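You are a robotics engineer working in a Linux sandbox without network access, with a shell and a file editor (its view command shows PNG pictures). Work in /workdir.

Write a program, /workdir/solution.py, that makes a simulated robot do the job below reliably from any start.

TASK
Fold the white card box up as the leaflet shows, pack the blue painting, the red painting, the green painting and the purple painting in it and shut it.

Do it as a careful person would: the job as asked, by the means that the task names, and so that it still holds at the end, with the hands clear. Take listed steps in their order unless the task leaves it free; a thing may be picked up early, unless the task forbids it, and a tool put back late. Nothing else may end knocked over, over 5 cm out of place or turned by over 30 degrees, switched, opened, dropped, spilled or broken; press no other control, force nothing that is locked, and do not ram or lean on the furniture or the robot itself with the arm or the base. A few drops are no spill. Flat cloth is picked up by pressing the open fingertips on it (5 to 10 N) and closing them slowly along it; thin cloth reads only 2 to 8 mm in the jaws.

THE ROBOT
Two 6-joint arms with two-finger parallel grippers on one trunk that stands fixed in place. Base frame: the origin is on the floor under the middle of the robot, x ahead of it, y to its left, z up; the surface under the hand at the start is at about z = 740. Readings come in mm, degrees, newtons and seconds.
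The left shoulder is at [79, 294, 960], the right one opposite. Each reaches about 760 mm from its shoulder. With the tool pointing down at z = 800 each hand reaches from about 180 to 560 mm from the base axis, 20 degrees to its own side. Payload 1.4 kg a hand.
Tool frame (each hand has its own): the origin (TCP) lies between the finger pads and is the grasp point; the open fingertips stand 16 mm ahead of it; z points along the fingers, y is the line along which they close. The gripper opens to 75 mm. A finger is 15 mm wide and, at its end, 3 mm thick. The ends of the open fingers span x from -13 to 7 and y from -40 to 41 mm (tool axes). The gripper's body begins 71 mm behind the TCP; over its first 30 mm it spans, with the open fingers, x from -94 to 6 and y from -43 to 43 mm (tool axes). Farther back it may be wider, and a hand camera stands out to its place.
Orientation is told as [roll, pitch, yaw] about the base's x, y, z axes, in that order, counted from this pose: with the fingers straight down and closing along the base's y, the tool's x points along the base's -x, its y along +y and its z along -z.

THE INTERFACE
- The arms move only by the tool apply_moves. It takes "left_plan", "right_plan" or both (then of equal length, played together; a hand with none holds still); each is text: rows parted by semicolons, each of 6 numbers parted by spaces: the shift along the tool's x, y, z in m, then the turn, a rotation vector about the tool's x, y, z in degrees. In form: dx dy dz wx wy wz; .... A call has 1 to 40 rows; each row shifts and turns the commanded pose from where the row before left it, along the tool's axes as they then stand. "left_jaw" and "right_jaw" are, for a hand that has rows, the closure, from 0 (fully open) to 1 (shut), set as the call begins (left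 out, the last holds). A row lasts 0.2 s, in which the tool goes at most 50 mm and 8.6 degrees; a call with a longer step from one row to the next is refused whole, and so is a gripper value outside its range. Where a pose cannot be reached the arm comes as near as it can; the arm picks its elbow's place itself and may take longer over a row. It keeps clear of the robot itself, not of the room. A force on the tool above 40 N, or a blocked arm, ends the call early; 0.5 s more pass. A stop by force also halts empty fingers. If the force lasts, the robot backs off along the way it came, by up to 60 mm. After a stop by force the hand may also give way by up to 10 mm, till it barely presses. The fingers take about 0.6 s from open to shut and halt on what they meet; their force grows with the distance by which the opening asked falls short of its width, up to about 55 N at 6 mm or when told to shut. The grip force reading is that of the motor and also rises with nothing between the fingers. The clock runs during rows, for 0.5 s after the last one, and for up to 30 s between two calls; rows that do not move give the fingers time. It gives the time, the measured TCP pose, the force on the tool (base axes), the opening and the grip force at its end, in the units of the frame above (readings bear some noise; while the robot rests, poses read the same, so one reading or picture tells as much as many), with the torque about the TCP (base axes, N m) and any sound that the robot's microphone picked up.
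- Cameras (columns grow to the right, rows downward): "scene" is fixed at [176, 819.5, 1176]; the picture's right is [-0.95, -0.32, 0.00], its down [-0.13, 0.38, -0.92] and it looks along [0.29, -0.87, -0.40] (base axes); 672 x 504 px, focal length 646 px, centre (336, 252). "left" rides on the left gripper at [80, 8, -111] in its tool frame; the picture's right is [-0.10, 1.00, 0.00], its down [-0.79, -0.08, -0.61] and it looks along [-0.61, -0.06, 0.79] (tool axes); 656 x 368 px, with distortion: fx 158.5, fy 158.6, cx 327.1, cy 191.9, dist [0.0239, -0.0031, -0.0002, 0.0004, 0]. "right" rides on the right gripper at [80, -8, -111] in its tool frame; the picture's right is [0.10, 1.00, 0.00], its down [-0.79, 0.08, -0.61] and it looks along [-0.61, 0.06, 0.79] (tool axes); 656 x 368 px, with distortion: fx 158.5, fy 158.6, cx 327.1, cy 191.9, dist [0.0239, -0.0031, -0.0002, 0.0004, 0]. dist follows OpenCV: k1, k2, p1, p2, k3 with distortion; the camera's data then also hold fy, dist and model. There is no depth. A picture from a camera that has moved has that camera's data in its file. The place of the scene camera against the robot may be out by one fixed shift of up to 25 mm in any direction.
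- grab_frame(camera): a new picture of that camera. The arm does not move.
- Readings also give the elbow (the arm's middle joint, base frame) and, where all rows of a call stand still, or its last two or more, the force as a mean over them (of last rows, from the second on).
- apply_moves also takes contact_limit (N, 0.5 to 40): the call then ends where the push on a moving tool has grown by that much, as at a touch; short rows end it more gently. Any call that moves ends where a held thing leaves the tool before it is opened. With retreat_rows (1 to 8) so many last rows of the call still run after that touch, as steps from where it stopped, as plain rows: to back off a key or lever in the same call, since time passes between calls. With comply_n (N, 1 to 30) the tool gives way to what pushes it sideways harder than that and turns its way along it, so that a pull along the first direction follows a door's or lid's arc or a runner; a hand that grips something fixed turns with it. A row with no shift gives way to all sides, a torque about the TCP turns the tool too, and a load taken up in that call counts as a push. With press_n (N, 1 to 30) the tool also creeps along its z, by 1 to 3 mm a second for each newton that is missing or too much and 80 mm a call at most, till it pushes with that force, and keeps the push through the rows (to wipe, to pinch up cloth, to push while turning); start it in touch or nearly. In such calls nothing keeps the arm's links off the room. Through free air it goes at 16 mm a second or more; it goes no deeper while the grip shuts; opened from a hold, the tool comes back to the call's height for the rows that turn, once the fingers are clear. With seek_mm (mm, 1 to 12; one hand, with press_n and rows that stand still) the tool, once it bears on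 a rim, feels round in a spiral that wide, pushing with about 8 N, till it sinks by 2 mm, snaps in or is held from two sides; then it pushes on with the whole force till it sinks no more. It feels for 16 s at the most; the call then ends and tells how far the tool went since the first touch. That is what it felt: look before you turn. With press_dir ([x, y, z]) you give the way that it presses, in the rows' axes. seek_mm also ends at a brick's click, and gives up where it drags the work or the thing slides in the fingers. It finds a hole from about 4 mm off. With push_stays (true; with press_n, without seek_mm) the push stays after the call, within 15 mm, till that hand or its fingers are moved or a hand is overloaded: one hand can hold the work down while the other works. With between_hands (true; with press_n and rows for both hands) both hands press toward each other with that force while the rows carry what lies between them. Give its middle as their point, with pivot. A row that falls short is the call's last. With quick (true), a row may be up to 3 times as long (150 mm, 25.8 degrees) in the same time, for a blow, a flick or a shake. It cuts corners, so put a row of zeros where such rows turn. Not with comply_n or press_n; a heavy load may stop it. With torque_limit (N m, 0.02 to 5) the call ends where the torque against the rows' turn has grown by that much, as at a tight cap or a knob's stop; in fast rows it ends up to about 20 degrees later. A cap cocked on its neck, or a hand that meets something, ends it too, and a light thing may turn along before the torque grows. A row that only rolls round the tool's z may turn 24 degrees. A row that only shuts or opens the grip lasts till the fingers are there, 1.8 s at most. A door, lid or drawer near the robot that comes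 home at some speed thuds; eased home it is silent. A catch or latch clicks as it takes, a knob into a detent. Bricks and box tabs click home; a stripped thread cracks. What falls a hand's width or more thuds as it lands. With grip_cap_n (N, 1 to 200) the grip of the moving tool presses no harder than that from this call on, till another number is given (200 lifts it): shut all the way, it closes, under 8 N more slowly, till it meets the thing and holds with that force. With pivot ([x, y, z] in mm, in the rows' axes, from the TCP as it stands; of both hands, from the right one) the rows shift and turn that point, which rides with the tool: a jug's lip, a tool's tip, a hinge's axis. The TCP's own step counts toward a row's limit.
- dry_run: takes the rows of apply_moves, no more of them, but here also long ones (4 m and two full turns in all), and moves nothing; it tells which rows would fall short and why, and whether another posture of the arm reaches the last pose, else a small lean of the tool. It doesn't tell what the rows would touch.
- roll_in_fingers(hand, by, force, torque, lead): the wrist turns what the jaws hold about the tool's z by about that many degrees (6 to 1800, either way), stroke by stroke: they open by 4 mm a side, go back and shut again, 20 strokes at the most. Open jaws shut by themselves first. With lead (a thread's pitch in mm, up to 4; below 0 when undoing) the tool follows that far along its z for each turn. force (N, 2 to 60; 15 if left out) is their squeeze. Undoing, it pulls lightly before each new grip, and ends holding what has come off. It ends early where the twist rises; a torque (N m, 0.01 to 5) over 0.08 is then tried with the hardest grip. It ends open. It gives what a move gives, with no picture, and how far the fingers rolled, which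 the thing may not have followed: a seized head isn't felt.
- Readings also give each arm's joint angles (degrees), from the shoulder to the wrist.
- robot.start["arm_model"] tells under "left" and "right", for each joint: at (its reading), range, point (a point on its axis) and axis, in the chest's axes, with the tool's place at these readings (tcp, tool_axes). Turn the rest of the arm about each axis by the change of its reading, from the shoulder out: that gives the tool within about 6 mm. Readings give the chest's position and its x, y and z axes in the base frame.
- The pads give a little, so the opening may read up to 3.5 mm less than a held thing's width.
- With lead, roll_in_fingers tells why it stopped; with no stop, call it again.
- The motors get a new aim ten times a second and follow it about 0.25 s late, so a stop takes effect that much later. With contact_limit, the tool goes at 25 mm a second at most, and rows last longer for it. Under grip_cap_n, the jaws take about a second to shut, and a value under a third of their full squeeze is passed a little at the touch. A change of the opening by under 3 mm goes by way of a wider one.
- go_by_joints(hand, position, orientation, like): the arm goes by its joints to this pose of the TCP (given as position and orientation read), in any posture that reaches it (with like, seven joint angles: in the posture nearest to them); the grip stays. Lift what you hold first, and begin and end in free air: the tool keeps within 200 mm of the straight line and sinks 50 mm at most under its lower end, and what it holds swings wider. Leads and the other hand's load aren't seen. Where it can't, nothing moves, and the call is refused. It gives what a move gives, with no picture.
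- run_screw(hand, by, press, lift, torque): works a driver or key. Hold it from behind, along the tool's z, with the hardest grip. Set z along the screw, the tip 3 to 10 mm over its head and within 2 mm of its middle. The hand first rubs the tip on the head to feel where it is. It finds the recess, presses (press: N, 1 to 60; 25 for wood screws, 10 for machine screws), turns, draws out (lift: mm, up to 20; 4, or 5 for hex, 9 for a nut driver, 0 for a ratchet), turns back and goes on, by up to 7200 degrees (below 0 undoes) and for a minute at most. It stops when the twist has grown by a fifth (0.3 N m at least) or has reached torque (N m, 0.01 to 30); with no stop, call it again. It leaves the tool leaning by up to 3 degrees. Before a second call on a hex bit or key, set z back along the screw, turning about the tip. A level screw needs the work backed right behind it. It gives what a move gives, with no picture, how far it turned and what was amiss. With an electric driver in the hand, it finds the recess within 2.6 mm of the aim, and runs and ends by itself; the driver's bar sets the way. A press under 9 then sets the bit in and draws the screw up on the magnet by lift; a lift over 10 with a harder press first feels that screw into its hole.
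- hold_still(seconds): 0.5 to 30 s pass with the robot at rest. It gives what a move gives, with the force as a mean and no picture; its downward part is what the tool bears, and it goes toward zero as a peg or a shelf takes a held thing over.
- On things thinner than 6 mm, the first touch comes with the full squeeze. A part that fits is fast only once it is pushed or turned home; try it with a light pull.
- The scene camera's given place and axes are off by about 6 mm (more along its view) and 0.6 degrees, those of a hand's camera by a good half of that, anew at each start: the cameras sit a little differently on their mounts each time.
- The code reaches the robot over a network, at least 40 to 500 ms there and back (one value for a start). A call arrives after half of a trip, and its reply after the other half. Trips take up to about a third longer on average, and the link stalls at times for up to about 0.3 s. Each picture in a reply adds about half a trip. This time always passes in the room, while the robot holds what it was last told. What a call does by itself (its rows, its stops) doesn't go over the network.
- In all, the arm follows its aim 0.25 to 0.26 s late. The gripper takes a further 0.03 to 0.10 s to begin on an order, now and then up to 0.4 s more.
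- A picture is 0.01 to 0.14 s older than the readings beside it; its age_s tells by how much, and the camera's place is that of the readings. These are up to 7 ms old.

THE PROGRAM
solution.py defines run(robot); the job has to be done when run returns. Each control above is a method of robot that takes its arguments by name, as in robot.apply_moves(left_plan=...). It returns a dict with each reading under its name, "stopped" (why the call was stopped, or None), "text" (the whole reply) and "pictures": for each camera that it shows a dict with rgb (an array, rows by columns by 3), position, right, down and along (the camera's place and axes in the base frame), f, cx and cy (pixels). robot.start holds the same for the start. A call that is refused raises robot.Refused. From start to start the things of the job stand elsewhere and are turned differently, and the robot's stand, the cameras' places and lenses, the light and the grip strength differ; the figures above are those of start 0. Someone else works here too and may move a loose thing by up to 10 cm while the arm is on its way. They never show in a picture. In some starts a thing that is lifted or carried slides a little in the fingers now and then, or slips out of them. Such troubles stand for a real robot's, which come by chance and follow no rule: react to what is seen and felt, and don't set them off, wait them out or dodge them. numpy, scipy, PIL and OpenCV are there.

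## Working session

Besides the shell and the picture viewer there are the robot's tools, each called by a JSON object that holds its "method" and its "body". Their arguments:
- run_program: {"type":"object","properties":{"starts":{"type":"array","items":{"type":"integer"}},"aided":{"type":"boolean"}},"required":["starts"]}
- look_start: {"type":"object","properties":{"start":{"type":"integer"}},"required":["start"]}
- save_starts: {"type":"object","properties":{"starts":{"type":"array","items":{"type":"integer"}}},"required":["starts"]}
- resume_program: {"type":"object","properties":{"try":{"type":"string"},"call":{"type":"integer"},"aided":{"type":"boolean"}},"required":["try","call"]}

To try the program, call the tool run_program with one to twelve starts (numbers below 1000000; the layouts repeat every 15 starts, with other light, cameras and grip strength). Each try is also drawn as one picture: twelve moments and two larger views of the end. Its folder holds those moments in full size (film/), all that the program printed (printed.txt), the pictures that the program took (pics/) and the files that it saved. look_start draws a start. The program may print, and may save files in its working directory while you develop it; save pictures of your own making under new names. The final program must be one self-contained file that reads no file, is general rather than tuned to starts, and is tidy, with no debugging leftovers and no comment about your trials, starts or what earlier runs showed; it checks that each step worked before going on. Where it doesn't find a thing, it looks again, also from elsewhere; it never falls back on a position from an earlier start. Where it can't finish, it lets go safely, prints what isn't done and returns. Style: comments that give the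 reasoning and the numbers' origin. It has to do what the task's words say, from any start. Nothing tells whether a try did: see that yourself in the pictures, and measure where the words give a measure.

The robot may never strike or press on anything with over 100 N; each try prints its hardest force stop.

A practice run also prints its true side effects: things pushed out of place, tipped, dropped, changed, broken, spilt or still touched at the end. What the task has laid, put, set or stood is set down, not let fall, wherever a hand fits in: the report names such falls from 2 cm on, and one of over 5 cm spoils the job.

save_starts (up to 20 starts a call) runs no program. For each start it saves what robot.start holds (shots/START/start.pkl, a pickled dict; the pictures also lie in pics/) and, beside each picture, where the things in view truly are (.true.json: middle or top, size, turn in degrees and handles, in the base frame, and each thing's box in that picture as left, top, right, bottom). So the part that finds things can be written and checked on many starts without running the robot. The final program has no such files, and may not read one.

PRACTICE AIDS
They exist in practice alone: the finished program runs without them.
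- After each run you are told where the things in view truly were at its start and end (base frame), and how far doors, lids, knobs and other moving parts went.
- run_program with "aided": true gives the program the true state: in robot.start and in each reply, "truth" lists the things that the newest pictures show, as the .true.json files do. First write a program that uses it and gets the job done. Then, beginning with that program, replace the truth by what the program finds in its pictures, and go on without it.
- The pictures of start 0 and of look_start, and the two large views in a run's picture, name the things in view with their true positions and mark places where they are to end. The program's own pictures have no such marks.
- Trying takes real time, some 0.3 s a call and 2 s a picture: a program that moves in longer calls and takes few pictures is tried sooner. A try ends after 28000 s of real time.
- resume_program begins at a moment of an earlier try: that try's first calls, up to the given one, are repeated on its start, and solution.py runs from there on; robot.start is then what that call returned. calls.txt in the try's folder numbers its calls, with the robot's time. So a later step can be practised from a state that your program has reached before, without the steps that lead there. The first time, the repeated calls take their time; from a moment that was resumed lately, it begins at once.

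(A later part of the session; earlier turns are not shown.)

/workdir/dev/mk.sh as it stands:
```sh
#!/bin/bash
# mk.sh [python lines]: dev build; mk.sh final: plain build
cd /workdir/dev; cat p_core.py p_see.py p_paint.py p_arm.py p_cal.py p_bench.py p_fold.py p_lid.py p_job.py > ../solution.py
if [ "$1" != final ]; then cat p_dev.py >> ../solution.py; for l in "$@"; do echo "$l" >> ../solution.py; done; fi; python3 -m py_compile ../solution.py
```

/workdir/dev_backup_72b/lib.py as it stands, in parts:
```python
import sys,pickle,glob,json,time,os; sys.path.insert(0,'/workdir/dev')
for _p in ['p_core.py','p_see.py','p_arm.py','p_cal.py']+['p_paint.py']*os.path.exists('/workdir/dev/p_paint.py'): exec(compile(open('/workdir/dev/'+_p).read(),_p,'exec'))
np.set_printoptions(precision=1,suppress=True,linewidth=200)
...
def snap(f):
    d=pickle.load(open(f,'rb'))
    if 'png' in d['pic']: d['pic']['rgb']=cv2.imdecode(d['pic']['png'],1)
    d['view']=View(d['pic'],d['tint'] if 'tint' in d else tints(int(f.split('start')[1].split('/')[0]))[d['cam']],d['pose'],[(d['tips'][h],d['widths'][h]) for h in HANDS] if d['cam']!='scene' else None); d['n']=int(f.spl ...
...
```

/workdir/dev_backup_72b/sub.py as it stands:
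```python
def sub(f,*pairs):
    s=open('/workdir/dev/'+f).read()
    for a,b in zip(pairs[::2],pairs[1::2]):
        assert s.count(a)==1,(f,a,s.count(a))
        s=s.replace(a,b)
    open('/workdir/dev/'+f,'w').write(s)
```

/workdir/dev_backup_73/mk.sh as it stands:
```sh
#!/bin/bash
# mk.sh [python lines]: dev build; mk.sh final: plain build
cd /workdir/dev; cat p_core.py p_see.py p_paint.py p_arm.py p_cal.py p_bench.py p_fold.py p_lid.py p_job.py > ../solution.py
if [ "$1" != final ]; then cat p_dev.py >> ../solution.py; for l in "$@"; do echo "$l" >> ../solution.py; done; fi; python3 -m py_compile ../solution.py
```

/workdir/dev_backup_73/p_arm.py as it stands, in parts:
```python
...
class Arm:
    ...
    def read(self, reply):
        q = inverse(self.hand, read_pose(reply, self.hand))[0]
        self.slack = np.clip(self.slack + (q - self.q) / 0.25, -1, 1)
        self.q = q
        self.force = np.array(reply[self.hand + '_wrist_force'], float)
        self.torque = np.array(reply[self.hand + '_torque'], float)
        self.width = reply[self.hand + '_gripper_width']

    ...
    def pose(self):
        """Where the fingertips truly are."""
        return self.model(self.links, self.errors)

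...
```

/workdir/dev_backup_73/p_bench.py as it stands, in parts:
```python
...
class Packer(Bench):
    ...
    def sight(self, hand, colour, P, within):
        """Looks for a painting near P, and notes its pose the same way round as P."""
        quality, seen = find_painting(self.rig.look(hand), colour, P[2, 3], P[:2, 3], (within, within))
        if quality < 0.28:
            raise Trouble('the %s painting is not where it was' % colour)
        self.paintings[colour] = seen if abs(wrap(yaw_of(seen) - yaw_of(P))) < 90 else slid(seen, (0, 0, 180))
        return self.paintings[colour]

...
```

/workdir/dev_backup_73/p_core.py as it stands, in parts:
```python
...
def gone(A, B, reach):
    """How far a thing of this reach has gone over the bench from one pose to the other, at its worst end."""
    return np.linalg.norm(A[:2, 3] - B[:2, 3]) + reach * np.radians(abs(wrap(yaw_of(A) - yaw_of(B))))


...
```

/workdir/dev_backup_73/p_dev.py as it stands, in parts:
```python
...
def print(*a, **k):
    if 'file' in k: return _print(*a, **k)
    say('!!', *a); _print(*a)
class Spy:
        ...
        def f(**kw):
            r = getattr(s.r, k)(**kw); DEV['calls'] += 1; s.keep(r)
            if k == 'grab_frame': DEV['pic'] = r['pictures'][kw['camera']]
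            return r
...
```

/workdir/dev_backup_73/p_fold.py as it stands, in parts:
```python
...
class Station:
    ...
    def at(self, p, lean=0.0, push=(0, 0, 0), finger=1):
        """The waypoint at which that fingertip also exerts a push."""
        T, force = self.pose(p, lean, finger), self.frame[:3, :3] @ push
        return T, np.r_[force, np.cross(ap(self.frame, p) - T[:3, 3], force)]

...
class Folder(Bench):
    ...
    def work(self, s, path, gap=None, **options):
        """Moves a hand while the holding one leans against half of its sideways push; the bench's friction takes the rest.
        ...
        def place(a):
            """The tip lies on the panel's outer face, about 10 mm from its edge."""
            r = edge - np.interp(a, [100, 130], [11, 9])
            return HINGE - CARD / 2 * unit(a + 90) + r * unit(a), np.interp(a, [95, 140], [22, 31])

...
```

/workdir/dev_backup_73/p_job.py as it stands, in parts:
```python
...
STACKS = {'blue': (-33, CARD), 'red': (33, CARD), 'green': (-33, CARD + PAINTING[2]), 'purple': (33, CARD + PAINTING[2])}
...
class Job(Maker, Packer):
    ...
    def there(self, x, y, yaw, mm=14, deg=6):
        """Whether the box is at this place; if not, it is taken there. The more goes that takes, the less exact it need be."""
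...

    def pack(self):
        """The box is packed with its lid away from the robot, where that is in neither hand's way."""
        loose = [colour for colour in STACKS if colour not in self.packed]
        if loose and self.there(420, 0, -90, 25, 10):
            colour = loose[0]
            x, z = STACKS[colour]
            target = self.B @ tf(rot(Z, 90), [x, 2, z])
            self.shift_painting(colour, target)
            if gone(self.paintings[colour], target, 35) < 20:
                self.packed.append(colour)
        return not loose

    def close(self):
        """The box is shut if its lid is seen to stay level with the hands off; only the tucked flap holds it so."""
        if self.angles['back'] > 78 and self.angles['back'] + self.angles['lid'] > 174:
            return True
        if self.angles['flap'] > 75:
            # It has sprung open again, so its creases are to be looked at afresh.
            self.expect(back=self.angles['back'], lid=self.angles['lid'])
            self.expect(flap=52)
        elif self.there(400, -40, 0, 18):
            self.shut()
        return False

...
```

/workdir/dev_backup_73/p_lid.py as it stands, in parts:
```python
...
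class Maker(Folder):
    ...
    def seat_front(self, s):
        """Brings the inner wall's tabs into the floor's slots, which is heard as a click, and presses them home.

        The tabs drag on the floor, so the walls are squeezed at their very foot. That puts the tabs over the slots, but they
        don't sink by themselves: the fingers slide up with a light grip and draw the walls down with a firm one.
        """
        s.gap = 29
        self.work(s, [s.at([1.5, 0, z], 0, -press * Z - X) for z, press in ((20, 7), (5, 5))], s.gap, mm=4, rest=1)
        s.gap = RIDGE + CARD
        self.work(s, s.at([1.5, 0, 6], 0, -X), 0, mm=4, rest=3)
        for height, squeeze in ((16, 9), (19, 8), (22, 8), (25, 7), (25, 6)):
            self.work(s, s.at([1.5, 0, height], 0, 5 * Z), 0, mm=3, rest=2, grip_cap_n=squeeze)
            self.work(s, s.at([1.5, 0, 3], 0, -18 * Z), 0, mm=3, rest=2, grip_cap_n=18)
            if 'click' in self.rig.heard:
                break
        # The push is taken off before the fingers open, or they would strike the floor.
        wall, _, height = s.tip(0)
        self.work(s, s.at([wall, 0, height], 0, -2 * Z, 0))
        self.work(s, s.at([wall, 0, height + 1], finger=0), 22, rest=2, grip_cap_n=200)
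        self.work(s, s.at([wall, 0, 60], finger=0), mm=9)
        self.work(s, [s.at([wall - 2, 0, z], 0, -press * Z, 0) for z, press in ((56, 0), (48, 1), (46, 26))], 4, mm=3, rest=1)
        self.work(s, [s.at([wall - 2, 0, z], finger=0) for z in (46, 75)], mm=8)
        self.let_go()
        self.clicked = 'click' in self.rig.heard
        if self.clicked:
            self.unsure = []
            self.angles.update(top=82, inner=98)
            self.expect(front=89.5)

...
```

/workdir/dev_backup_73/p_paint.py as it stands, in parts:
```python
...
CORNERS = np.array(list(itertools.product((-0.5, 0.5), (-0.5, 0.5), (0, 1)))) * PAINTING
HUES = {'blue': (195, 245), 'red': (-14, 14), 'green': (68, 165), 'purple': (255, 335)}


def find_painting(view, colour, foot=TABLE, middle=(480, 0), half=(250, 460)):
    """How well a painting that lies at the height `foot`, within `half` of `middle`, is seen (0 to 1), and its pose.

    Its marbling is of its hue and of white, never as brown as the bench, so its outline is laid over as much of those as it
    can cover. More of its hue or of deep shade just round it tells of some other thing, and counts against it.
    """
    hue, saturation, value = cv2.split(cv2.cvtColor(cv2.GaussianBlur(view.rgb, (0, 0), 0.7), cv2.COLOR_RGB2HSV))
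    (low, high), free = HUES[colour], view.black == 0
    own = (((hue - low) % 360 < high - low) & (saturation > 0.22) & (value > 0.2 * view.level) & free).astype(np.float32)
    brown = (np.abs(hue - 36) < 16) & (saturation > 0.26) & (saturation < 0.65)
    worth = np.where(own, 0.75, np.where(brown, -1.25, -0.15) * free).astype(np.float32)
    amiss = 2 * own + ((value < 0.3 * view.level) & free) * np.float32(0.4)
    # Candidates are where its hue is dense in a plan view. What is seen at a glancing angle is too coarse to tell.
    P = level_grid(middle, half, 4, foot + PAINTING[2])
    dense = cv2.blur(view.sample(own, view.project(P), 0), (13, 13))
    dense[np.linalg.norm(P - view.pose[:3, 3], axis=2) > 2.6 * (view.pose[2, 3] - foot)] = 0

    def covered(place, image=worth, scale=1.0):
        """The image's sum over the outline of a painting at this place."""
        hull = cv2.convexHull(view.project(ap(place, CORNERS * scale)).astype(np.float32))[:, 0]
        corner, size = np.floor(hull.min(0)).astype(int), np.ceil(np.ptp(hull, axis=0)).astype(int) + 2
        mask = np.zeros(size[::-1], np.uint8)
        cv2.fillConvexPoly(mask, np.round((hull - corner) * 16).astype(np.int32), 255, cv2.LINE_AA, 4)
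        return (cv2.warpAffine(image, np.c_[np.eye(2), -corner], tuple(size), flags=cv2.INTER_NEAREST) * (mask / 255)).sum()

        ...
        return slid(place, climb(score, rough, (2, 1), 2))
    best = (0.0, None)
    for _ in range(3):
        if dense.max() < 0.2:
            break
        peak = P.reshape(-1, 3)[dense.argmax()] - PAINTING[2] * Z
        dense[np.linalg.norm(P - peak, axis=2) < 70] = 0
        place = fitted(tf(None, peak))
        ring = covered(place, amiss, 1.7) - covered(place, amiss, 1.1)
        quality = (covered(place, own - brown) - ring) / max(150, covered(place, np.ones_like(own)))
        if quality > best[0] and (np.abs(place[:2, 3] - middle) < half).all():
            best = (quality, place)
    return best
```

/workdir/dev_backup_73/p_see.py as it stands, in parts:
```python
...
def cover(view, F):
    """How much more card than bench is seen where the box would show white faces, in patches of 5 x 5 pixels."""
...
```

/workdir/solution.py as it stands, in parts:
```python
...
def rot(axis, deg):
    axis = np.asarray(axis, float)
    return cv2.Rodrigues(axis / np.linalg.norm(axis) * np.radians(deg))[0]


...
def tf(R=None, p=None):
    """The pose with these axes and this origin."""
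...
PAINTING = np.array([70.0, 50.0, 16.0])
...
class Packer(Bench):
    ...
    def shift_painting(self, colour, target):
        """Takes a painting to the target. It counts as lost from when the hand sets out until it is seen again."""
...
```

```bash
cd /workdir/dev; cat > /tmp/e.py <<'EOF'
import sys; sys.path.insert(0,'/workdir/dev')
from sub import sub
sub('p_paint.py', """    can cover. More of its hue or of deep shade just round it tells of some other thing, and counts against it.
""", """    can cover. More of its hue just round it tells of some larger thing, and counts against it. So does deep shade, but only a
    little, as that may be the floor beyond the bench's edge.
""", """    own = (((hue - low) % 360 < high - low) & (saturation > 0.22) & (value > 0.2 * view.level) & free).astype(np.float32)
    brown = (np.abs(hue - 36) < 16) & (saturation > 0.26) & (saturation < 0.65)
    worth = np.where(own, 0.75, np.where(brown, -1.25, -0.15) * free).astype(np.float32)
    amiss = 2 * own + ((value < 0.3 * view.level) & free) * np.float32(0.4)
""", """    own = ((hue - low) % 360 < high - low) & (saturation > 0.22) & (value > 0.2 * view.level) & free
    # Glare on the varnish and shade on the sides leave only a tinge of the hue.
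    tinged = ((hue - low + 10) % 360 < high - low + 14) & (saturation > 0.12) & (value > 0.12 * view.level) & free
    brown = (np.abs(hue - 36) < 16) & (saturation > 0.26) & (saturation < 0.65)
    worth = np.where(own, 0.75, np.where(brown, -1.25, -0.15) * free)
    own, tinged, brown, worth, shade = np.float32([own, tinged, brown, worth, (value < 0.3 * view.level) & free])
""", """        ring = covered(place, amiss, 1.7) - covered(place, amiss, 1.1)
        quality = (covered(place, own - brown) - ring) / max(150, covered(place, np.ones_like(own)))
        if quality > best[0] and (np.abs(place[:2, 3] - middle) < half).all():
""", """        area = max(150, covered(place, np.ones_like(own)))
        spill, dark = ((covered(place, image, 1.7) - covered(place, image, 1.1)) / area for image in (own, shade))
        quality = covered(place, (own + tinged) / 2 - brown) / area - 2 * spill - min(0.4 * dark, 0.1)
        if quality > best[0] and (np.abs(place[:2, 3] - middle) < half).all() and abs(place[1, 3]) < REACH_ASIDE:
""", """half=(250, 460)):""", """half=(250, REACH_ASIDE)):""",
"""'purple': (255, 335)}
""", """'purple': (255, 335)}
# How far to the sides the paintings are looked for. Farther out stand the workshop's own things, some of them as brightly coloured.
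REACH_ASIDE = 470
""")
sub('p_bench.py', """        \"\"\"Looks for a painting near P, and notes its pose the same way round as P.\"\"\"
""", """        \"\"\"Looks for a painting near P, and notes its pose the same way round as P. Right at P, less proof will do.\"\"\"
""", """        if quality < 0.28:
""", """        if seen is None or quality < (0.12 if gone(P, seen, 0) < 12 else 0.33):
""")
sub('p_lid.py', """        self.work(s, [s.at([wall - 2, 0, z], 0, -press * Z, 0) for z, press in ((56, 0), (48, 1), (46, 26))], 4, mm=3, rest=1)
        self.work(s, [s.at([wall - 2, 0, z], finger=0) for z in (46, 75)], mm=8)
""", """        # The ridge is pressed level at its inner edge, 8 mm from the crease that resists: that takes nearly 30 N.
        self.work(s, [s.at([wall - 1.5, 0, z], 0, -press * Z, 0) for z, press in ((56, 0), (48, 1), (46, 29))], 2, mm=3, rest=1)
        self.work(s, [s.at([wall - 1.5, 0, z], finger=0) for z in (46, 75)], mm=8)
""")
EOF
python3 /tmp/e.py; cat > /tmp/t3.py <<'EOF'
import sys; sys.path.insert(0,'/workdir/dev')
from lib import *
import re
k=int(sys.argv[1]); near=[];far=[];bad=[]
for D in sorted(glob.glob('/workdir/runs/073_*'))[k::2]:
    log=open(D+'/log.txt').read()
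    for c in sorted({int(c) for c in re.findall(r'#(\d+) PAINT',log)})[:30]:
        d=snap(D+'/snap_%03d.pkl'%c)
        for col in HUES:
            t=d['truth'].get(col+' painting')
            if t is None: continue
            dist=np.linalg.norm(np.array(t['centre'])-d['view'].pose[:3,3])
            if dist<200 and d['tag'].startswith('shift') and np.linalg.norm(np.array(t['centre'][:2])-d['tips'][d['cam']][:2,3])<25:
                q,P=find_painting(d['view'],col,t['centre'][2]-8,np.array(t['centre'][:2]),(150,150)); near.append((round(q,2),D[-2:],c,col,P is not None and round(np.linalg.norm(P[:2,3]-t['centre'][:2]))))
            else:
                q,P=find_painting(d['view'],col)
                if P is not None and q>0.25 and t['centre'][2]<750: (far if np.linalg.norm(P[:2,3]-t['centre'][:2])<40 else bad).append((round(q,2),D[-2:],c,col))
print(len(near),sorted(near)[:6],max(n[4] for n in near)); print(len(far),np.percentile([f[0]*100 for f in far],[5,50]),'bad',sorted(bad)[-5:])
EOF
python3 /tmp/t3.py 0 & python3 /tmp/t3.py 1; wait
```

```text
87 [(0.0, '31', 655, 'blue', False), (0.0, '36', 600, 'blue', False), (0.0, '36', 616, 'red', False), (0.0, '41', 610, 'red', False), (0.0, '44', 591, 'blue', False), (np.float64(0.57), '31', 627, 'red', 8)] 13
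120 [50.9 76. ] bad []
91 [(0.0, '30', 646, 'blue', False), (0.0, '35', 698, 'red', False), (0.0, '37', 594, 'red', False), (0.0, '43', 611, 'red', False), (np.float64(0.37), '39', 694, 'red', 5), (np.float64(0.42), '39', 635, 'red', 4)] 11
142 [40.  74.5] bad []
```

```bash
cd /workdir/dev; cat > /tmp/e.py <<'EOF'
import sys; sys.path.insert(0,'/workdir/dev')
from sub import sub
s=open('p_job.py').read()
old=s[s.index('    def pack(self):'):s.index('    def close(self):')]
sub('p_job.py', old, '''    def pack(self):
        """The box is packed with its lid away from the robot, where that is in neither hand's way.

        A painting counts as packed once the looks at it and at the box agree that it lies at its place.
        """
        for colour in list(STACKS)[len(self.packed):]:
            x, z = STACKS[colour]
            target = self.B @ tf(rot(Z, 90), [x, 2, z])
            if colour not in self.paintings or gone(self.paintings[colour], target, PAINTING[0] / 2) > 20:
                if self.there(420, 0, -90, 25, 10):
                    self.shift_painting(colour, target)
                return False
            self.packed.append(colour)
        return True

''')
EOF
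python3 /tmp/e.py; ./mk.sh; python3 mock.py 9 2>&1 | tail -3; grep -c '== .*shift_p' /tmp/mock9/log.txt; ./mk.sh final; grep -n -i 'start\b\|trial\|run [0-9]\|debug\|layout' ../solution.py | cut -c1-150; rm -rf ../dev_backup_74; mkdir ../dev_backup_74; cp p_*.py mk.sh ../dev_backup_74; cp ../solution.py ../dev_backup_74/
```

```text
The box is folded, packed and shut.
start 9 sim 968 cpu 45 fold:sideL h11 t50 tr86 j36 r57; carry:420,0,-90 h175 t94 tr91 j1 r9
8
807:    def __init__(self, hand, start):
808:        self.hand, self.errors, self.told = hand, np.zeros(12), read_pose(start, hand)
809:        view = View(start['pictures'][hand])
814:        self.read(start)
916:        self.arms = {hand: Arm(hand, robot.start) for hand in HANDS}
975:        """Shuts the fingers at G on a thing of this width, waiting on if they were slow to start."""
1502:        """Brings a hand to the start of its path, and presses the other one's shut fingers on one of the spots.
1529:    def sweep(self, s, place, need, start, end):
1535:        a, extra, stalls = start, np.zeros(3), 0
1542:            reached = max((b for b in np.arange(start, aim + 40) if (tip - place(b)[0]) @ need(b) >= 0), default=start)
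```

```bash
cd /workdir && wc -l solution.py && grep -c DEV solution.py; python -c "import ast;ast.parse(open('solution.py').read())"
```

```text
2198 solution.py
0
```

{"method": "run_program", "body": {"starts": [45,46,47,48,49,50,51,52,53,54,55,56]}}

```text
start 45: the program ran to its end; ended at 1385 s after 661 calls; force stops 0; side effects: none; picture: runs/074_start45/film.png
truly, at the start (base frame, mm): white card box middle [398.0, 3.0, 741.0], turned -119.0 degrees; blue painting middle [256.0, 295.0, 748.0], turned 66.0 degrees; white card box inside top [400.0, 2.0, 743.0], turned -119.0 degrees; red painting middle [271.0, -252.0, 748.0], turned 109.0 degrees; green painting middle [384.0, 279.0, 748.0], turned -129.0 degrees; purple painting middle [421.0, -230.0, 748.0], turned -145.0 degrees; white card box right side middle [343.0, -96.0, 741.0], turned to 0.0 degrees (shut 90.0, open 0.0); white card box right front ear middle [262.0, -50.0, 741.0], turned to -0.0 degrees (shut 90.0, open 0.0); white card box left front ear middle [373.0, 147.0, 741.0], turned to -0.0 degrees (shut 90.0, open 0.0); white card box inner wall middle [276.0, 72.0, 741.0], turned to 0.0 degrees (shut 90.0, open 0.0); white card box wall top middle [298.0, 60.0, 741.0], turned to -0.0 degrees (shut 90.0, open 0.0); white card box right back ear middle [421.0, -140.0, 741.0], turned to 0.0 degrees (shut 90.0, open 0.0); white card box front wall middle [319.0, 47.0, 741.0], turned to -0.0 degrees (shut 90.0, open 0.0); white card box left side middle [454.0, 101.0, 741.0], turned to 0.0 degrees (shut 90.0, open 0.0); white card box back wall middle [477.0, -42.0, 741.0], turned to -0.0 degrees (shut 90.0, open 0.0); white card box right lid wing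 middle [504.0, -175.0, 741.0], turned to 0.0 degrees (shut 90.0, open 0.0)
truly, at the end (base frame, mm): white card box middle [410.0, -50.0, 741.0], turned -1.0 degrees; white card box inside top [410.0, -49.0, 743.0], turned -1.0 degrees; yellow divider middle [323.0, -575.0, 785.0], turned -90.0 degrees; red divider middle [365.0, -575.0, 785.0], turned -90.0 degrees; blue divider middle [405.0, -575.0, 785.0], turned -90.0 degrees; gold roller middle [326.0, 579.0, 761.0], turned 37.0 degrees; red divider middle [447.0, -575.0, 785.0], turned -90.0 degrees; divider rack middle [406.0, -575.0, 751.0], turned -90.0 degrees; silver roller middle [391.0, 590.0, 761.0], turned 8.0 degrees; roller rest middle [396.0, 590.0, 746.0], turned -90.0 degrees; yellow divider middle [489.0, -575.0, 785.0], turned -90.0 degrees; hand wheel middle [464.0, 590.0, 769.0], turned 180.0 degrees; white card box left front ear middle [345.0, -115.0, 763.0], turned to 89.5 degrees (shut 90.0, open 0.0); white card box wall top middle [409.0, -116.0, 785.0], turned to 90.5 degrees (shut 90.0, open 0.0); white card box front wall middle [409.0, -120.0, 763.0], turned to 89.3 degrees (shut 90.0, open 0.0); white card box inner wall middle [409.0, -113.0, 763.0], turned to 88.8 degrees (shut 90.0, open 0.0)
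truly, parts that move: white card box right side turns from 90 (shut) to 0 (open) degrees: 0 at the start, -0.1 to 147.8 on the way, 89.1 at the end; white card box right front ear turns from 90 (shut) to 0 (open) degrees: -0 at the start, -31.4 to 162.6 on the way, 89.5 at the end; white card box left front ear turns from 90 (shut) to 0 (open) degrees: -0 at the start, -29.4 to 163.1 on the way, 89.5 at the end; white card box inner wall turns from 90 (shut) to 0 (open) degrees: 0 at the start, -0.3 to 110.5 on the way, 88.8 at the end; white card box wall top turns from 90 (shut) to 0 (open) degrees: -0 at the start, -0.8 to 98.9 on the way, 90.5 at the end; white card box right back ear turns from 90 (shut) to 0 (open) degrees: 0 at the start, -31.4 to 165.8 on the way, 89.5 at the end; white card box front wall turns from 90 (shut) to 0 (open) degrees: -0 at the start, -3 to 90.9 on the way, 89.3 at the end; white card box left side turns from 90 (shut) to 0 (open) degrees: 0 at the start, -0.1 to 147.2 on the way, 89.2 at the end
The box is folded, packed and shut.

start 46: the program ran to its end; ended at 1333 s after 682 calls; force stops 0; side effects: none; picture: runs/074_start46/film.png
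truly, at the start (base frame, mm): white card box middle [468.0, 44.0, 741.0], turned -95.0 degrees; blue painting middle [317.0, 265.0, 748.0], turned 61.0 degrees; white card box inside top [469.0, 44.0, 743.0], turned -95.0 degrees; red painting middle [397.0, -142.0, 748.0], turned -30.0 degrees; green painting middle [434.0, 270.0, 748.0], turned 126.0 degrees; purple painting middle [292.0, -118.0, 748.0], turned 140.0 degrees; white card box right front ear middle [365.0, -60.0, 741.0], turned to -0.0 degrees (shut 90.0, open 0.0); white card box inner wall middle [328.0, 57.0, 741.0], turned to 0.0 degrees (shut 90.0, open 0.0); white card box wall top middle [352.0, 55.0, 741.0], turned to -0.0 degrees (shut 90.0, open 0.0); white card box front wall middle [377.0, 53.0, 741.0], turned to -0.0 degrees (shut 90.0, open 0.0); white card box right side middle [457.0, -69.0, 741.0], turned to 0.0 degrees (shut 90.0, open 0.0); white card box left front ear middle [386.0, 165.0, 741.0], turned to -0.0 degrees (shut 90.0, open 0.0); white card box left side middle [478.0, 157.0, 741.0], turned to 0.0 degrees (shut 90.0, open 0.0); white card box right back ear middle [547.0, -77.0, 741.0], turned to 0.0 degrees (shut 90.0, open 0.0); white card box back wall middle [558.0, 36.0, 741.0], turned to -0.0 degrees (shut 90.0, open 0.0); white card box left back ear middle [568.0, 148.0, 741.0], turned to 0.0 degrees (shut 90.0, open 0.0)
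truly, at the end (base frame, mm): white card box middle [403.0, -45.0, 741.0], turned -2.0 degrees; white card box inside top [403.0, -44.0, 743.0], turned -2.0 degrees; yellow divider middle [373.0, -525.0, 785.0], turned -90.0 degrees; red divider middle [415.0, -525.0, 785.0], turned -90.0 degrees; blue divider middle [455.0, -525.0, 785.0], turned -90.0 degrees; divider rack middle [456.0, -525.0, 751.0], turned -90.0 degrees; red divider middle [497.0, -525.0, 785.0], turned -90.0 degrees; gold roller middle [376.0, 629.0, 761.0], turned 37.0 degrees; yellow divider middle [539.0, -525.0, 785.0], turned -90.0 degrees; white card box left front ear middle [336.0, -109.0, 763.0], turned to 89.5 degrees (shut 90.0, open 0.0); white card box wall top middle [401.0, -111.0, 784.0], turned to 91.2 degrees (shut 90.0, open 0.0); white card box front wall middle [401.0, -115.0, 763.0], turned to 89.3 degrees (shut 90.0, open 0.0); white card box inner wall middle [401.0, -107.0, 763.0], turned to 87.9 degrees (shut 90.0, open 0.0); silver roller middle [441.0, 640.0, 761.0], turned 8.0 degrees; roller rest middle [446.0, 640.0, 746.0], turned -90.0 degrees; white card box left side middle [312.0, -42.0, 763.0], turned to 89.5 degrees (shut 90.0, open 0.0)
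truly, parts that move: white card box right front ear turns from 90 (shut) to 0 (open) degrees: -0 at the start, -32.4 to 163.1 on the way, 89.5 at the end; white card box inner wall turns from 90 (shut) to 0 (open) degrees: 0 at the start, -0.5 to 109.6 on the way, 87.9 at the end; white card box wall top turns from 90 (shut) to 0 (open) degrees: -0 at the start, -0.9 to 99 on the way, 91.2 at the end; white card box front wall turns from 90 (shut) to 0 (open) degrees: -0 at the start, -2.8 to 90.8 on the way, 89.3 at the end; white card box right side turns from 90 (shut) to 0 (open) degrees: 0 at the start, 0 to 148 on the way, 89.2 at the end; white card box left front ear turns from 90 (shut) to 0 (open) degrees: -0 at the start, -43.6 to 163.3 on the way, 89.5 at the end; white card box left side turns from 90 (shut) to 0 (open) degrees: 0 at the start, -0.1 to 151.1 on the way, 89.5 at the end; white card box right back ear turns from 90 (shut) to 0 (open) degrees: 0 at the start, -32.4 to 165.3 on the way, 89.5 at the end
The box is folded, packed and shut.

start 47: the program ran to its end; ended at 1195 s after 656 calls; force stops 0; side effects: none; picture: runs/074_start47/film.png
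truly, at the start (base frame, mm): white card box middle [390.0, -61.0, 741.0], turned -87.0 degrees; blue painting middle [284.0, 289.0, 748.0], turned -51.0 degrees; white card box inside top [391.0, -61.0, 743.0], turned -87.0 degrees; red painting middle [556.0, -216.0, 748.0], turned -18.0 degrees; green painting middle [424.0, 185.0, 748.0], turned -72.0 degrees; purple painting middle [401.0, -311.0, 748.0], turned -20.0 degrees; yellow divider middle [323.0, -625.0, 785.0], turned -90.0 degrees; red divider middle [365.0, -625.0, 785.0], turned -90.0 degrees; blue divider middle [405.0, -625.0, 785.0], turned -90.0 degrees; white card box left front ear middle [291.0, 46.0, 741.0], turned to -0.0 degrees (shut 90.0, open 0.0); red divider middle [447.0, -625.0, 785.0], turned -90.0 degrees; white card box left side middle [383.0, 52.0, 741.0], turned to 0.0 degrees (shut 90.0, open 0.0); divider rack middle [406.0, -625.0, 751.0], turned -90.0 degrees; yellow divider middle [489.0, -625.0, 785.0], turned -90.0 degrees; white card box left back ear middle [473.0, 57.0, 741.0], turned to 0.0 degrees (shut 90.0, open 0.0); white card box front wall middle [299.0, -66.0, 741.0], turned to -0.0 degrees (shut 90.0, open 0.0)
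truly, at the end (base frame, mm): white card box middle [412.0, -45.0, 741.0], turned -1.0 degrees; white card box inside top [412.0, -44.0, 743.0], turned -1.0 degrees; gold roller middle [326.0, 529.0, 761.0], turned 37.0 degrees; silver roller middle [391.0, 540.0, 761.0], turned 8.0 degrees; roller rest middle [396.0, 540.0, 746.0], turned -90.0 degrees; hand wheel middle [464.0, 540.0, 769.0], turned 180.0 degrees; yellow divider middle [323.0, -625.0, 785.0], turned -90.0 degrees; red divider middle [365.0, -625.0, 785.0], turned -90.0 degrees; blue divider middle [405.0, -625.0, 785.0], turned -90.0 degrees; red divider middle [447.0, -625.0, 785.0], turned -90.0 degrees; divider rack middle [406.0, -625.0, 751.0], turned -90.0 degrees; white card box left front ear middle [346.0, -110.0, 763.0], turned to 89.5 degrees (shut 90.0, open 0.0); white card box wall top middle [411.0, -111.0, 785.0], turned to 85.9 degrees (shut 90.0, open 0.0); white card box front wall middle [411.0, -115.0, 763.0], turned to 89.3 degrees (shut 90.0, open 0.0); white card box inner wall middle [411.0, -108.0, 764.0], turned to 93.5 degrees (shut 90.0, open 0.0); yellow divider middle [489.0, -625.0, 785.0], turned -90.0 degrees
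truly, parts that move: white card box left front ear turns from 90 (shut) to 0 (open) degrees: -0 at the start, -40.1 to 162.8 on the way, 89.5 at the end; white card box left side turns from 90 (shut) to 0 (open) degrees: 0 at the start, 0 to 150 on the way, 88.8 at the end; white card box left back ear turns from 90 (shut) to 0 (open) degrees: 0 at the start, -40.1 to 165.9 on the way, 89.6 at the end; white card box front wall turns from 90 (shut) to 0 (open) degrees: -0 at the start, -1.6 to 90.9 on the way, 89.3 at the end; white card box right front ear turns from 90 (shut) to 0 (open) degrees: -0 at the start, -49.8 to 163.3 on the way, 89.5 at the end; white card box wall top turns from 90 (shut) to 0 (open) degrees: -0 at the start, -0.9 to 98.4 on the way, 85.9 at the end; white card box inner wall turns from 90 (shut) to 0 (open) degrees: 0 at the start, -0.5 to 110.7 on the way, 93.5 at the end; white card box right side turns from 90 (shut) to 0 (open) degrees: 0 at the start, -0.1 to 152.7 on the way, 88.7 at the end
The box is folded, packed and shut.

start 48: the program ran to its end; ended at 2126 s after 983 calls; force stops 0; side effects: none; picture: runs/074_start48/film.png
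truly, at the start (base frame, mm): white card box middle [447.0, 105.0, 741.0], turned -101.0 degrees; blue painting middle [394.0, 340.0, 748.0], turned -95.0 degrees; white card box inside top [449.0, 105.0, 743.0], turned -101.0 degrees; red painting middle [424.0, -153.0, 748.0], turned 87.0 degrees; green painting middle [486.0, 383.0, 748.0], turned 168.0 degrees; purple painting middle [565.0, -125.0, 748.0], turned -82.0 degrees; white card box right front ear middle [334.0, 12.0, 741.0], turned to -0.0 degrees (shut 90.0, open 0.0); gold roller middle [376.0, 679.0, 761.0], turned 37.0 degrees; white card box right side middle [426.0, -6.0, 741.0], turned to 0.0 degrees (shut 90.0, open 0.0); white card box inner wall middle [309.0, 131.0, 741.0], turned to 0.0 degrees (shut 90.0, open 0.0); white card box wall top middle [333.0, 127.0, 741.0], turned to -0.0 degrees (shut 90.0, open 0.0); white card box front wall middle [358.0, 122.0, 741.0], turned to -0.0 degrees (shut 90.0, open 0.0); silver roller middle [441.0, 690.0, 761.0], turned 8.0 degrees; roller rest middle [446.0, 690.0, 746.0], turned -90.0 degrees; white card box right back ear middle [514.0, -23.0, 741.0], turned to 0.0 degrees (shut 90.0, open 0.0); hand wheel middle [514.0, 690.0, 769.0], turned 180.0 degrees
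truly, at the end (base frame, mm): white card box middle [387.0, -56.0, 741.0], turned -1.0 degrees; blue painting middle [335.0, 344.0, 748.0], turned 180.0 degrees; white card box inside top [387.0, -54.0, 743.0], turned -1.0 degrees; red painting middle [336.0, -344.0, 748.0], turned 0.0 degrees; green painting middle [486.0, 383.0, 748.0], turned 168.0 degrees; purple painting middle [444.0, -346.0, 748.0], turned 0.0 degrees; yellow divider middle [373.0, -475.0, 785.0], turned -90.0 degrees; red divider middle [415.0, -475.0, 785.0], turned -90.0 degrees; blue divider middle [455.0, -475.0, 785.0], turned -90.0 degrees; divider rack middle [456.0, -475.0, 751.0], turned -90.0 degrees; white card box lid flap middle [390.0, 201.0, 754.0], turned to 0.5 degrees (shut 90.0, open 0.0); red divider middle [497.0, -475.0, 785.0], turned -90.0 degrees; white card box wall top middle [385.0, -152.0, 779.0], turned to 25.7 degrees (shut 90.0, open 0.0); white card box inner wall middle [385.0, -133.0, 791.0], turned to 78.2 degrees (shut 90.0, open 0.0); white card box left front ear middle [318.0, -123.0, 766.0], turned to 85.3 degrees (shut 90.0, open 0.0); yellow divider middle [539.0, -475.0, 785.0], turned -90.0 degrees
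truly, parts that move: white card box right front ear turns from 90 (shut) to 0 (open) degrees: -0 at the start, -69.6 to 163.2 on the way, 86.1 at the end; white card box right side turns from 90 (shut) to 0 (open) degrees: 0 at the start, 0 to 158.6 on the way, 88.6 at the end; white card box inner wall turns from 90 (shut) to 0 (open) degrees: 0 at the start, -0.5 to 137.7 on the way, 78.2 at the end; white card box wall top turns from 90 (shut) to 0 (open) degrees: -0 at the start, -1.9 to 99 on the way, 25.7 at the end; white card box front wall turns from 90 (shut) to 0 (open) degrees: -0 at the start, -3.2 to 91 on the way, 52.4 at the end; white card box right back ear turns from 90 (shut) to 0 (open) degrees: 0 at the start, -69.6 to 165.8 on the way, 87.8 at the end; white card box left front ear turns from 90 (shut) to 0 (open) degrees: -0 at the start, -33.2 to 163 on the way, 85.3 at the end; white card box left side turns from 90 (shut) to 0 (open) degrees: 0 at the start, 0 to 148.3 on the way, 83.2 at the end
Not done: roll the front wall over; fold the wings up; fold the flap up; crease the back wall; pack the paintings; shut the box (it did not work in 21 goes).

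start 49: the program ran to its end; ended at 1328 s after 696 calls; force stops 0; side effects: none; picture: runs/074_start49/film.png
truly, at the start (base frame, mm): white card box middle [458.0, 53.0, 741.0], turned -105.0 degrees; blue painting middle [628.0, 266.0, 748.0], turned 165.0 degrees; white card box inside top [459.0, 53.0, 743.0], turned -105.0 degrees; red painting middle [329.0, -209.0, 748.0], turned -53.0 degrees; green painting middle [352.0, 265.0, 748.0], turned 101.0 degrees; purple painting middle [478.0, -201.0, 748.0], turned 9.0 degrees; white card box left front ear middle [397.0, 186.0, 741.0], turned to -0.0 degrees (shut 90.0, open 0.0); white card box inner wall middle [322.0, 89.0, 741.0], turned to 0.0 degrees (shut 90.0, open 0.0); white card box wall top middle [346.0, 83.0, 741.0], turned to -0.0 degrees (shut 90.0, open 0.0); white card box front wall middle [370.0, 77.0, 741.0], turned to -0.0 degrees (shut 90.0, open 0.0); white card box left side middle [487.0, 163.0, 741.0], turned to 0.0 degrees (shut 90.0, open 0.0); white card box right front ear middle [339.0, -32.0, 741.0], turned to -0.0 degrees (shut 90.0, open 0.0); white card box right side middle [429.0, -56.0, 741.0], turned to 0.0 degrees (shut 90.0, open 0.0); white card box left back ear middle [574.0, 139.0, 741.0], turned to 0.0 degrees (shut 90.0, open 0.0); white card box back wall middle [545.0, 30.0, 741.0], turned to -0.0 degrees (shut 90.0, open 0.0); white card box right back ear middle [516.0, -79.0, 741.0], turned to 0.0 degrees (shut 90.0, open 0.0)
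truly, at the end (base frame, mm): white card box middle [408.0, -44.0, 741.0], turned 0.0 degrees; white card box inside top [408.0, -42.0, 743.0], turned 0.0 degrees; yellow divider middle [373.0, -525.0, 785.0], turned -90.0 degrees; red divider middle [415.0, -525.0, 785.0], turned -90.0 degrees; blue divider middle [455.0, -525.0, 785.0], turned -90.0 degrees; divider rack middle [456.0, -525.0, 751.0], turned -90.0 degrees; red divider middle [497.0, -525.0, 785.0], turned -90.0 degrees; yellow divider middle [539.0, -525.0, 785.0], turned -90.0 degrees; gold roller middle [376.0, 629.0, 761.0], turned 37.0 degrees; white card box wall top middle [407.0, -110.0, 784.0], turned to 90.9 degrees (shut 90.0, open 0.0); white card box front wall middle [407.0, -113.0, 763.0], turned to 89.3 degrees (shut 90.0, open 0.0); silver roller middle [441.0, 640.0, 761.0], turned 8.0 degrees; white card box inner wall middle [407.0, -106.0, 763.0], turned to 88.2 degrees (shut 90.0, open 0.0); roller rest middle [446.0, 640.0, 746.0], turned -90.0 degrees; hand wheel middle [514.0, 640.0, 769.0], turned 180.0 degrees; white card box left side middle [316.0, -43.0, 763.0], turned to 90.2 degrees (shut 90.0, open 0.0)
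truly, parts that move: white card box left front ear turns from 90 (shut) to 0 (open) degrees: -0 at the start, -51.2 to 160.9 on the way, 89.5 at the end; white card box inner wall turns from 90 (shut) to 0 (open) degrees: 0 at the start, -0.1 to 109 on the way, 88.2 at the end; white card box wall top turns from 90 (shut) to 0 (open) degrees: -0 at the start, -0.5 to 98.6 on the way, 90.9 at the end; white card box front wall turns from 90 (shut) to 0 (open) degrees: -0 at the start, -2.1 to 90.8 on the way, 89.3 at the end; white card box left side turns from 90 (shut) to 0 (open) degrees: 0 at the start, 0 to 153.3 on the way, 90.2 at the end; white card box right front ear turns from 90 (shut) to 0 (open) degrees: -0 at the start, -38.3 to 163 on the way, 89.5 at the end; white card box right side turns from 90 (shut) to 0 (open) degrees: 0 at the start, -0.1 to 149.6 on the way, 89.1 at the end; white card box left back ear turns from 90 (shut) to 0 (open) degrees: 0 at the start, -51.2 to 165.7 on the way, 89.4 at the end
Trying again, as the blue painting is not in the fingers.
The box is folded, packed and shut.

start 50: the program ran to its end; ended at 1588 s after 825 calls; force stops 0; side effects: none; picture: runs/074_start50/film.png
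truly, at the start (base frame, mm): white card box middle [501.0, 82.0, 741.0], turned 108.0 degrees; blue painting middle [330.0, 240.0, 748.0], turned 169.0 degrees; white card box inside top [500.0, 82.0, 743.0], turned 108.0 degrees; red painting middle [273.0, -139.0, 748.0], turned 142.0 degrees; green painting middle [559.0, 318.0, 748.0], turned 19.0 degrees; purple painting middle [463.0, -183.0, 748.0], turned -85.0 degrees; white card box left lid wing middle [362.0, -70.0, 741.0], turned to 0.0 degrees (shut 90.0, open 0.0); white card box lid flap middle [256.0, 5.0, 741.0], turned to 0.0 degrees (shut 90.0, open 0.0); white card box left back ear middle [449.0, -52.0, 741.0], turned to 0.0 degrees (shut 90.0, open 0.0); white card box lid middle [333.0, 29.0, 741.0], turned to 0.0 degrees (shut 90.0, open 0.0); white card box right back ear middle [381.0, 163.0, 741.0], turned to 0.0 degrees (shut 90.0, open 0.0); white card box right lid wing middle [299.0, 126.0, 741.0], turned to 0.0 degrees (shut 90.0, open 0.0); white card box back wall middle [415.0, 55.0, 741.0], turned to -0.0 degrees (shut 90.0, open 0.0); white card box right side middle [467.0, 190.0, 741.0], turned to 0.0 degrees (shut 90.0, open 0.0); white card box left side middle [535.0, -25.0, 741.0], turned to 0.0 degrees (shut 90.0, open 0.0); white card box right front ear middle [555.0, 218.0, 741.0], turned to -0.0 degrees (shut 90.0, open 0.0)
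truly, at the end (base frame, mm): white card box middle [413.0, -22.0, 741.0], turned -1.0 degrees; blue painting middle [385.0, -24.0, 751.0], turned -90.0 degrees; white card box inside top [414.0, -20.0, 743.0], turned -1.0 degrees; green painting middle [384.0, -23.0, 767.0], turned 91.0 degrees; purple painting middle [447.0, -14.0, 767.0], turned -92.0 degrees; yellow divider middle [323.0, -525.0, 785.0], turned -90.0 degrees; red divider middle [365.0, -525.0, 785.0], turned -90.0 degrees; blue divider middle [405.0, -525.0, 785.0], turned -90.0 degrees; red divider middle [447.0, -525.0, 785.0], turned -90.0 degrees; divider rack middle [406.0, -525.0, 751.0], turned -90.0 degrees; yellow divider middle [489.0, -525.0, 785.0], turned -90.0 degrees; gold roller middle [326.0, 629.0, 761.0], turned 37.0 degrees; silver roller middle [391.0, 640.0, 761.0], turned 8.0 degrees; roller rest middle [396.0, 640.0, 746.0], turned -90.0 degrees; white card box wall top middle [412.0, -88.0, 785.0], turned to 84.3 degrees (shut 90.0, open 0.0); hand wheel middle [464.0, 640.0, 769.0], turned 180.0 degrees
truly, parts that move: white card box left lid wing turns from 90 (shut) to 0 (open) degrees: 0 at the start, -0.1 to 172 on the way, 96.9 at the end; white card box lid flap turns from 90 (shut) to 0 (open) degrees: 0 at the start, -0.1 to 98.6 on the way, 50.1 at the end; white card box left back ear turns from 90 (shut) to 0 (open) degrees: 0 at the start, -28.1 to 165.2 on the way, 88.7 at the end; white card box lid turns from 90 (shut) to 0 (open) degrees: 0 at the start, -0.6 to 86.5 on the way, 50.6 at the end; white card box right back ear turns from 90 (shut) to 0 (open) degrees: 0 at the start, -34.9 to 166 on the way, 88.7 at the end; white card box right lid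 wing turns from 90 (shut) to 0 (open) degrees: 0 at the start, -0.1 to 172 on the way, 97.1 at the end; white card box back wall turns from 90 (shut) to 0 (open) degrees: -0 at the start, -3.3 to 90.6 on the way, 50.8 at the end; white card box right side turns from 90 (shut) to 0 (open) degrees: 0 at the start, 0 to 148.7 on the way, 88.8 at the end
Trying again, as stopped in row 3 (left hand): the held thing left the tool; the commanded pose is now the measured one.
Trying again, as the box is not to be seen.
Trying again, as the box is not to be seen.
Trying again, as the box is not to be seen.
Trying again, as the box is not to be seen.
Trying again, as the box is not to be seen.
Trying again, as the box is not to be seen.
Trying again, as the box is not to be seen.
Trying again, as the box is not to be seen.
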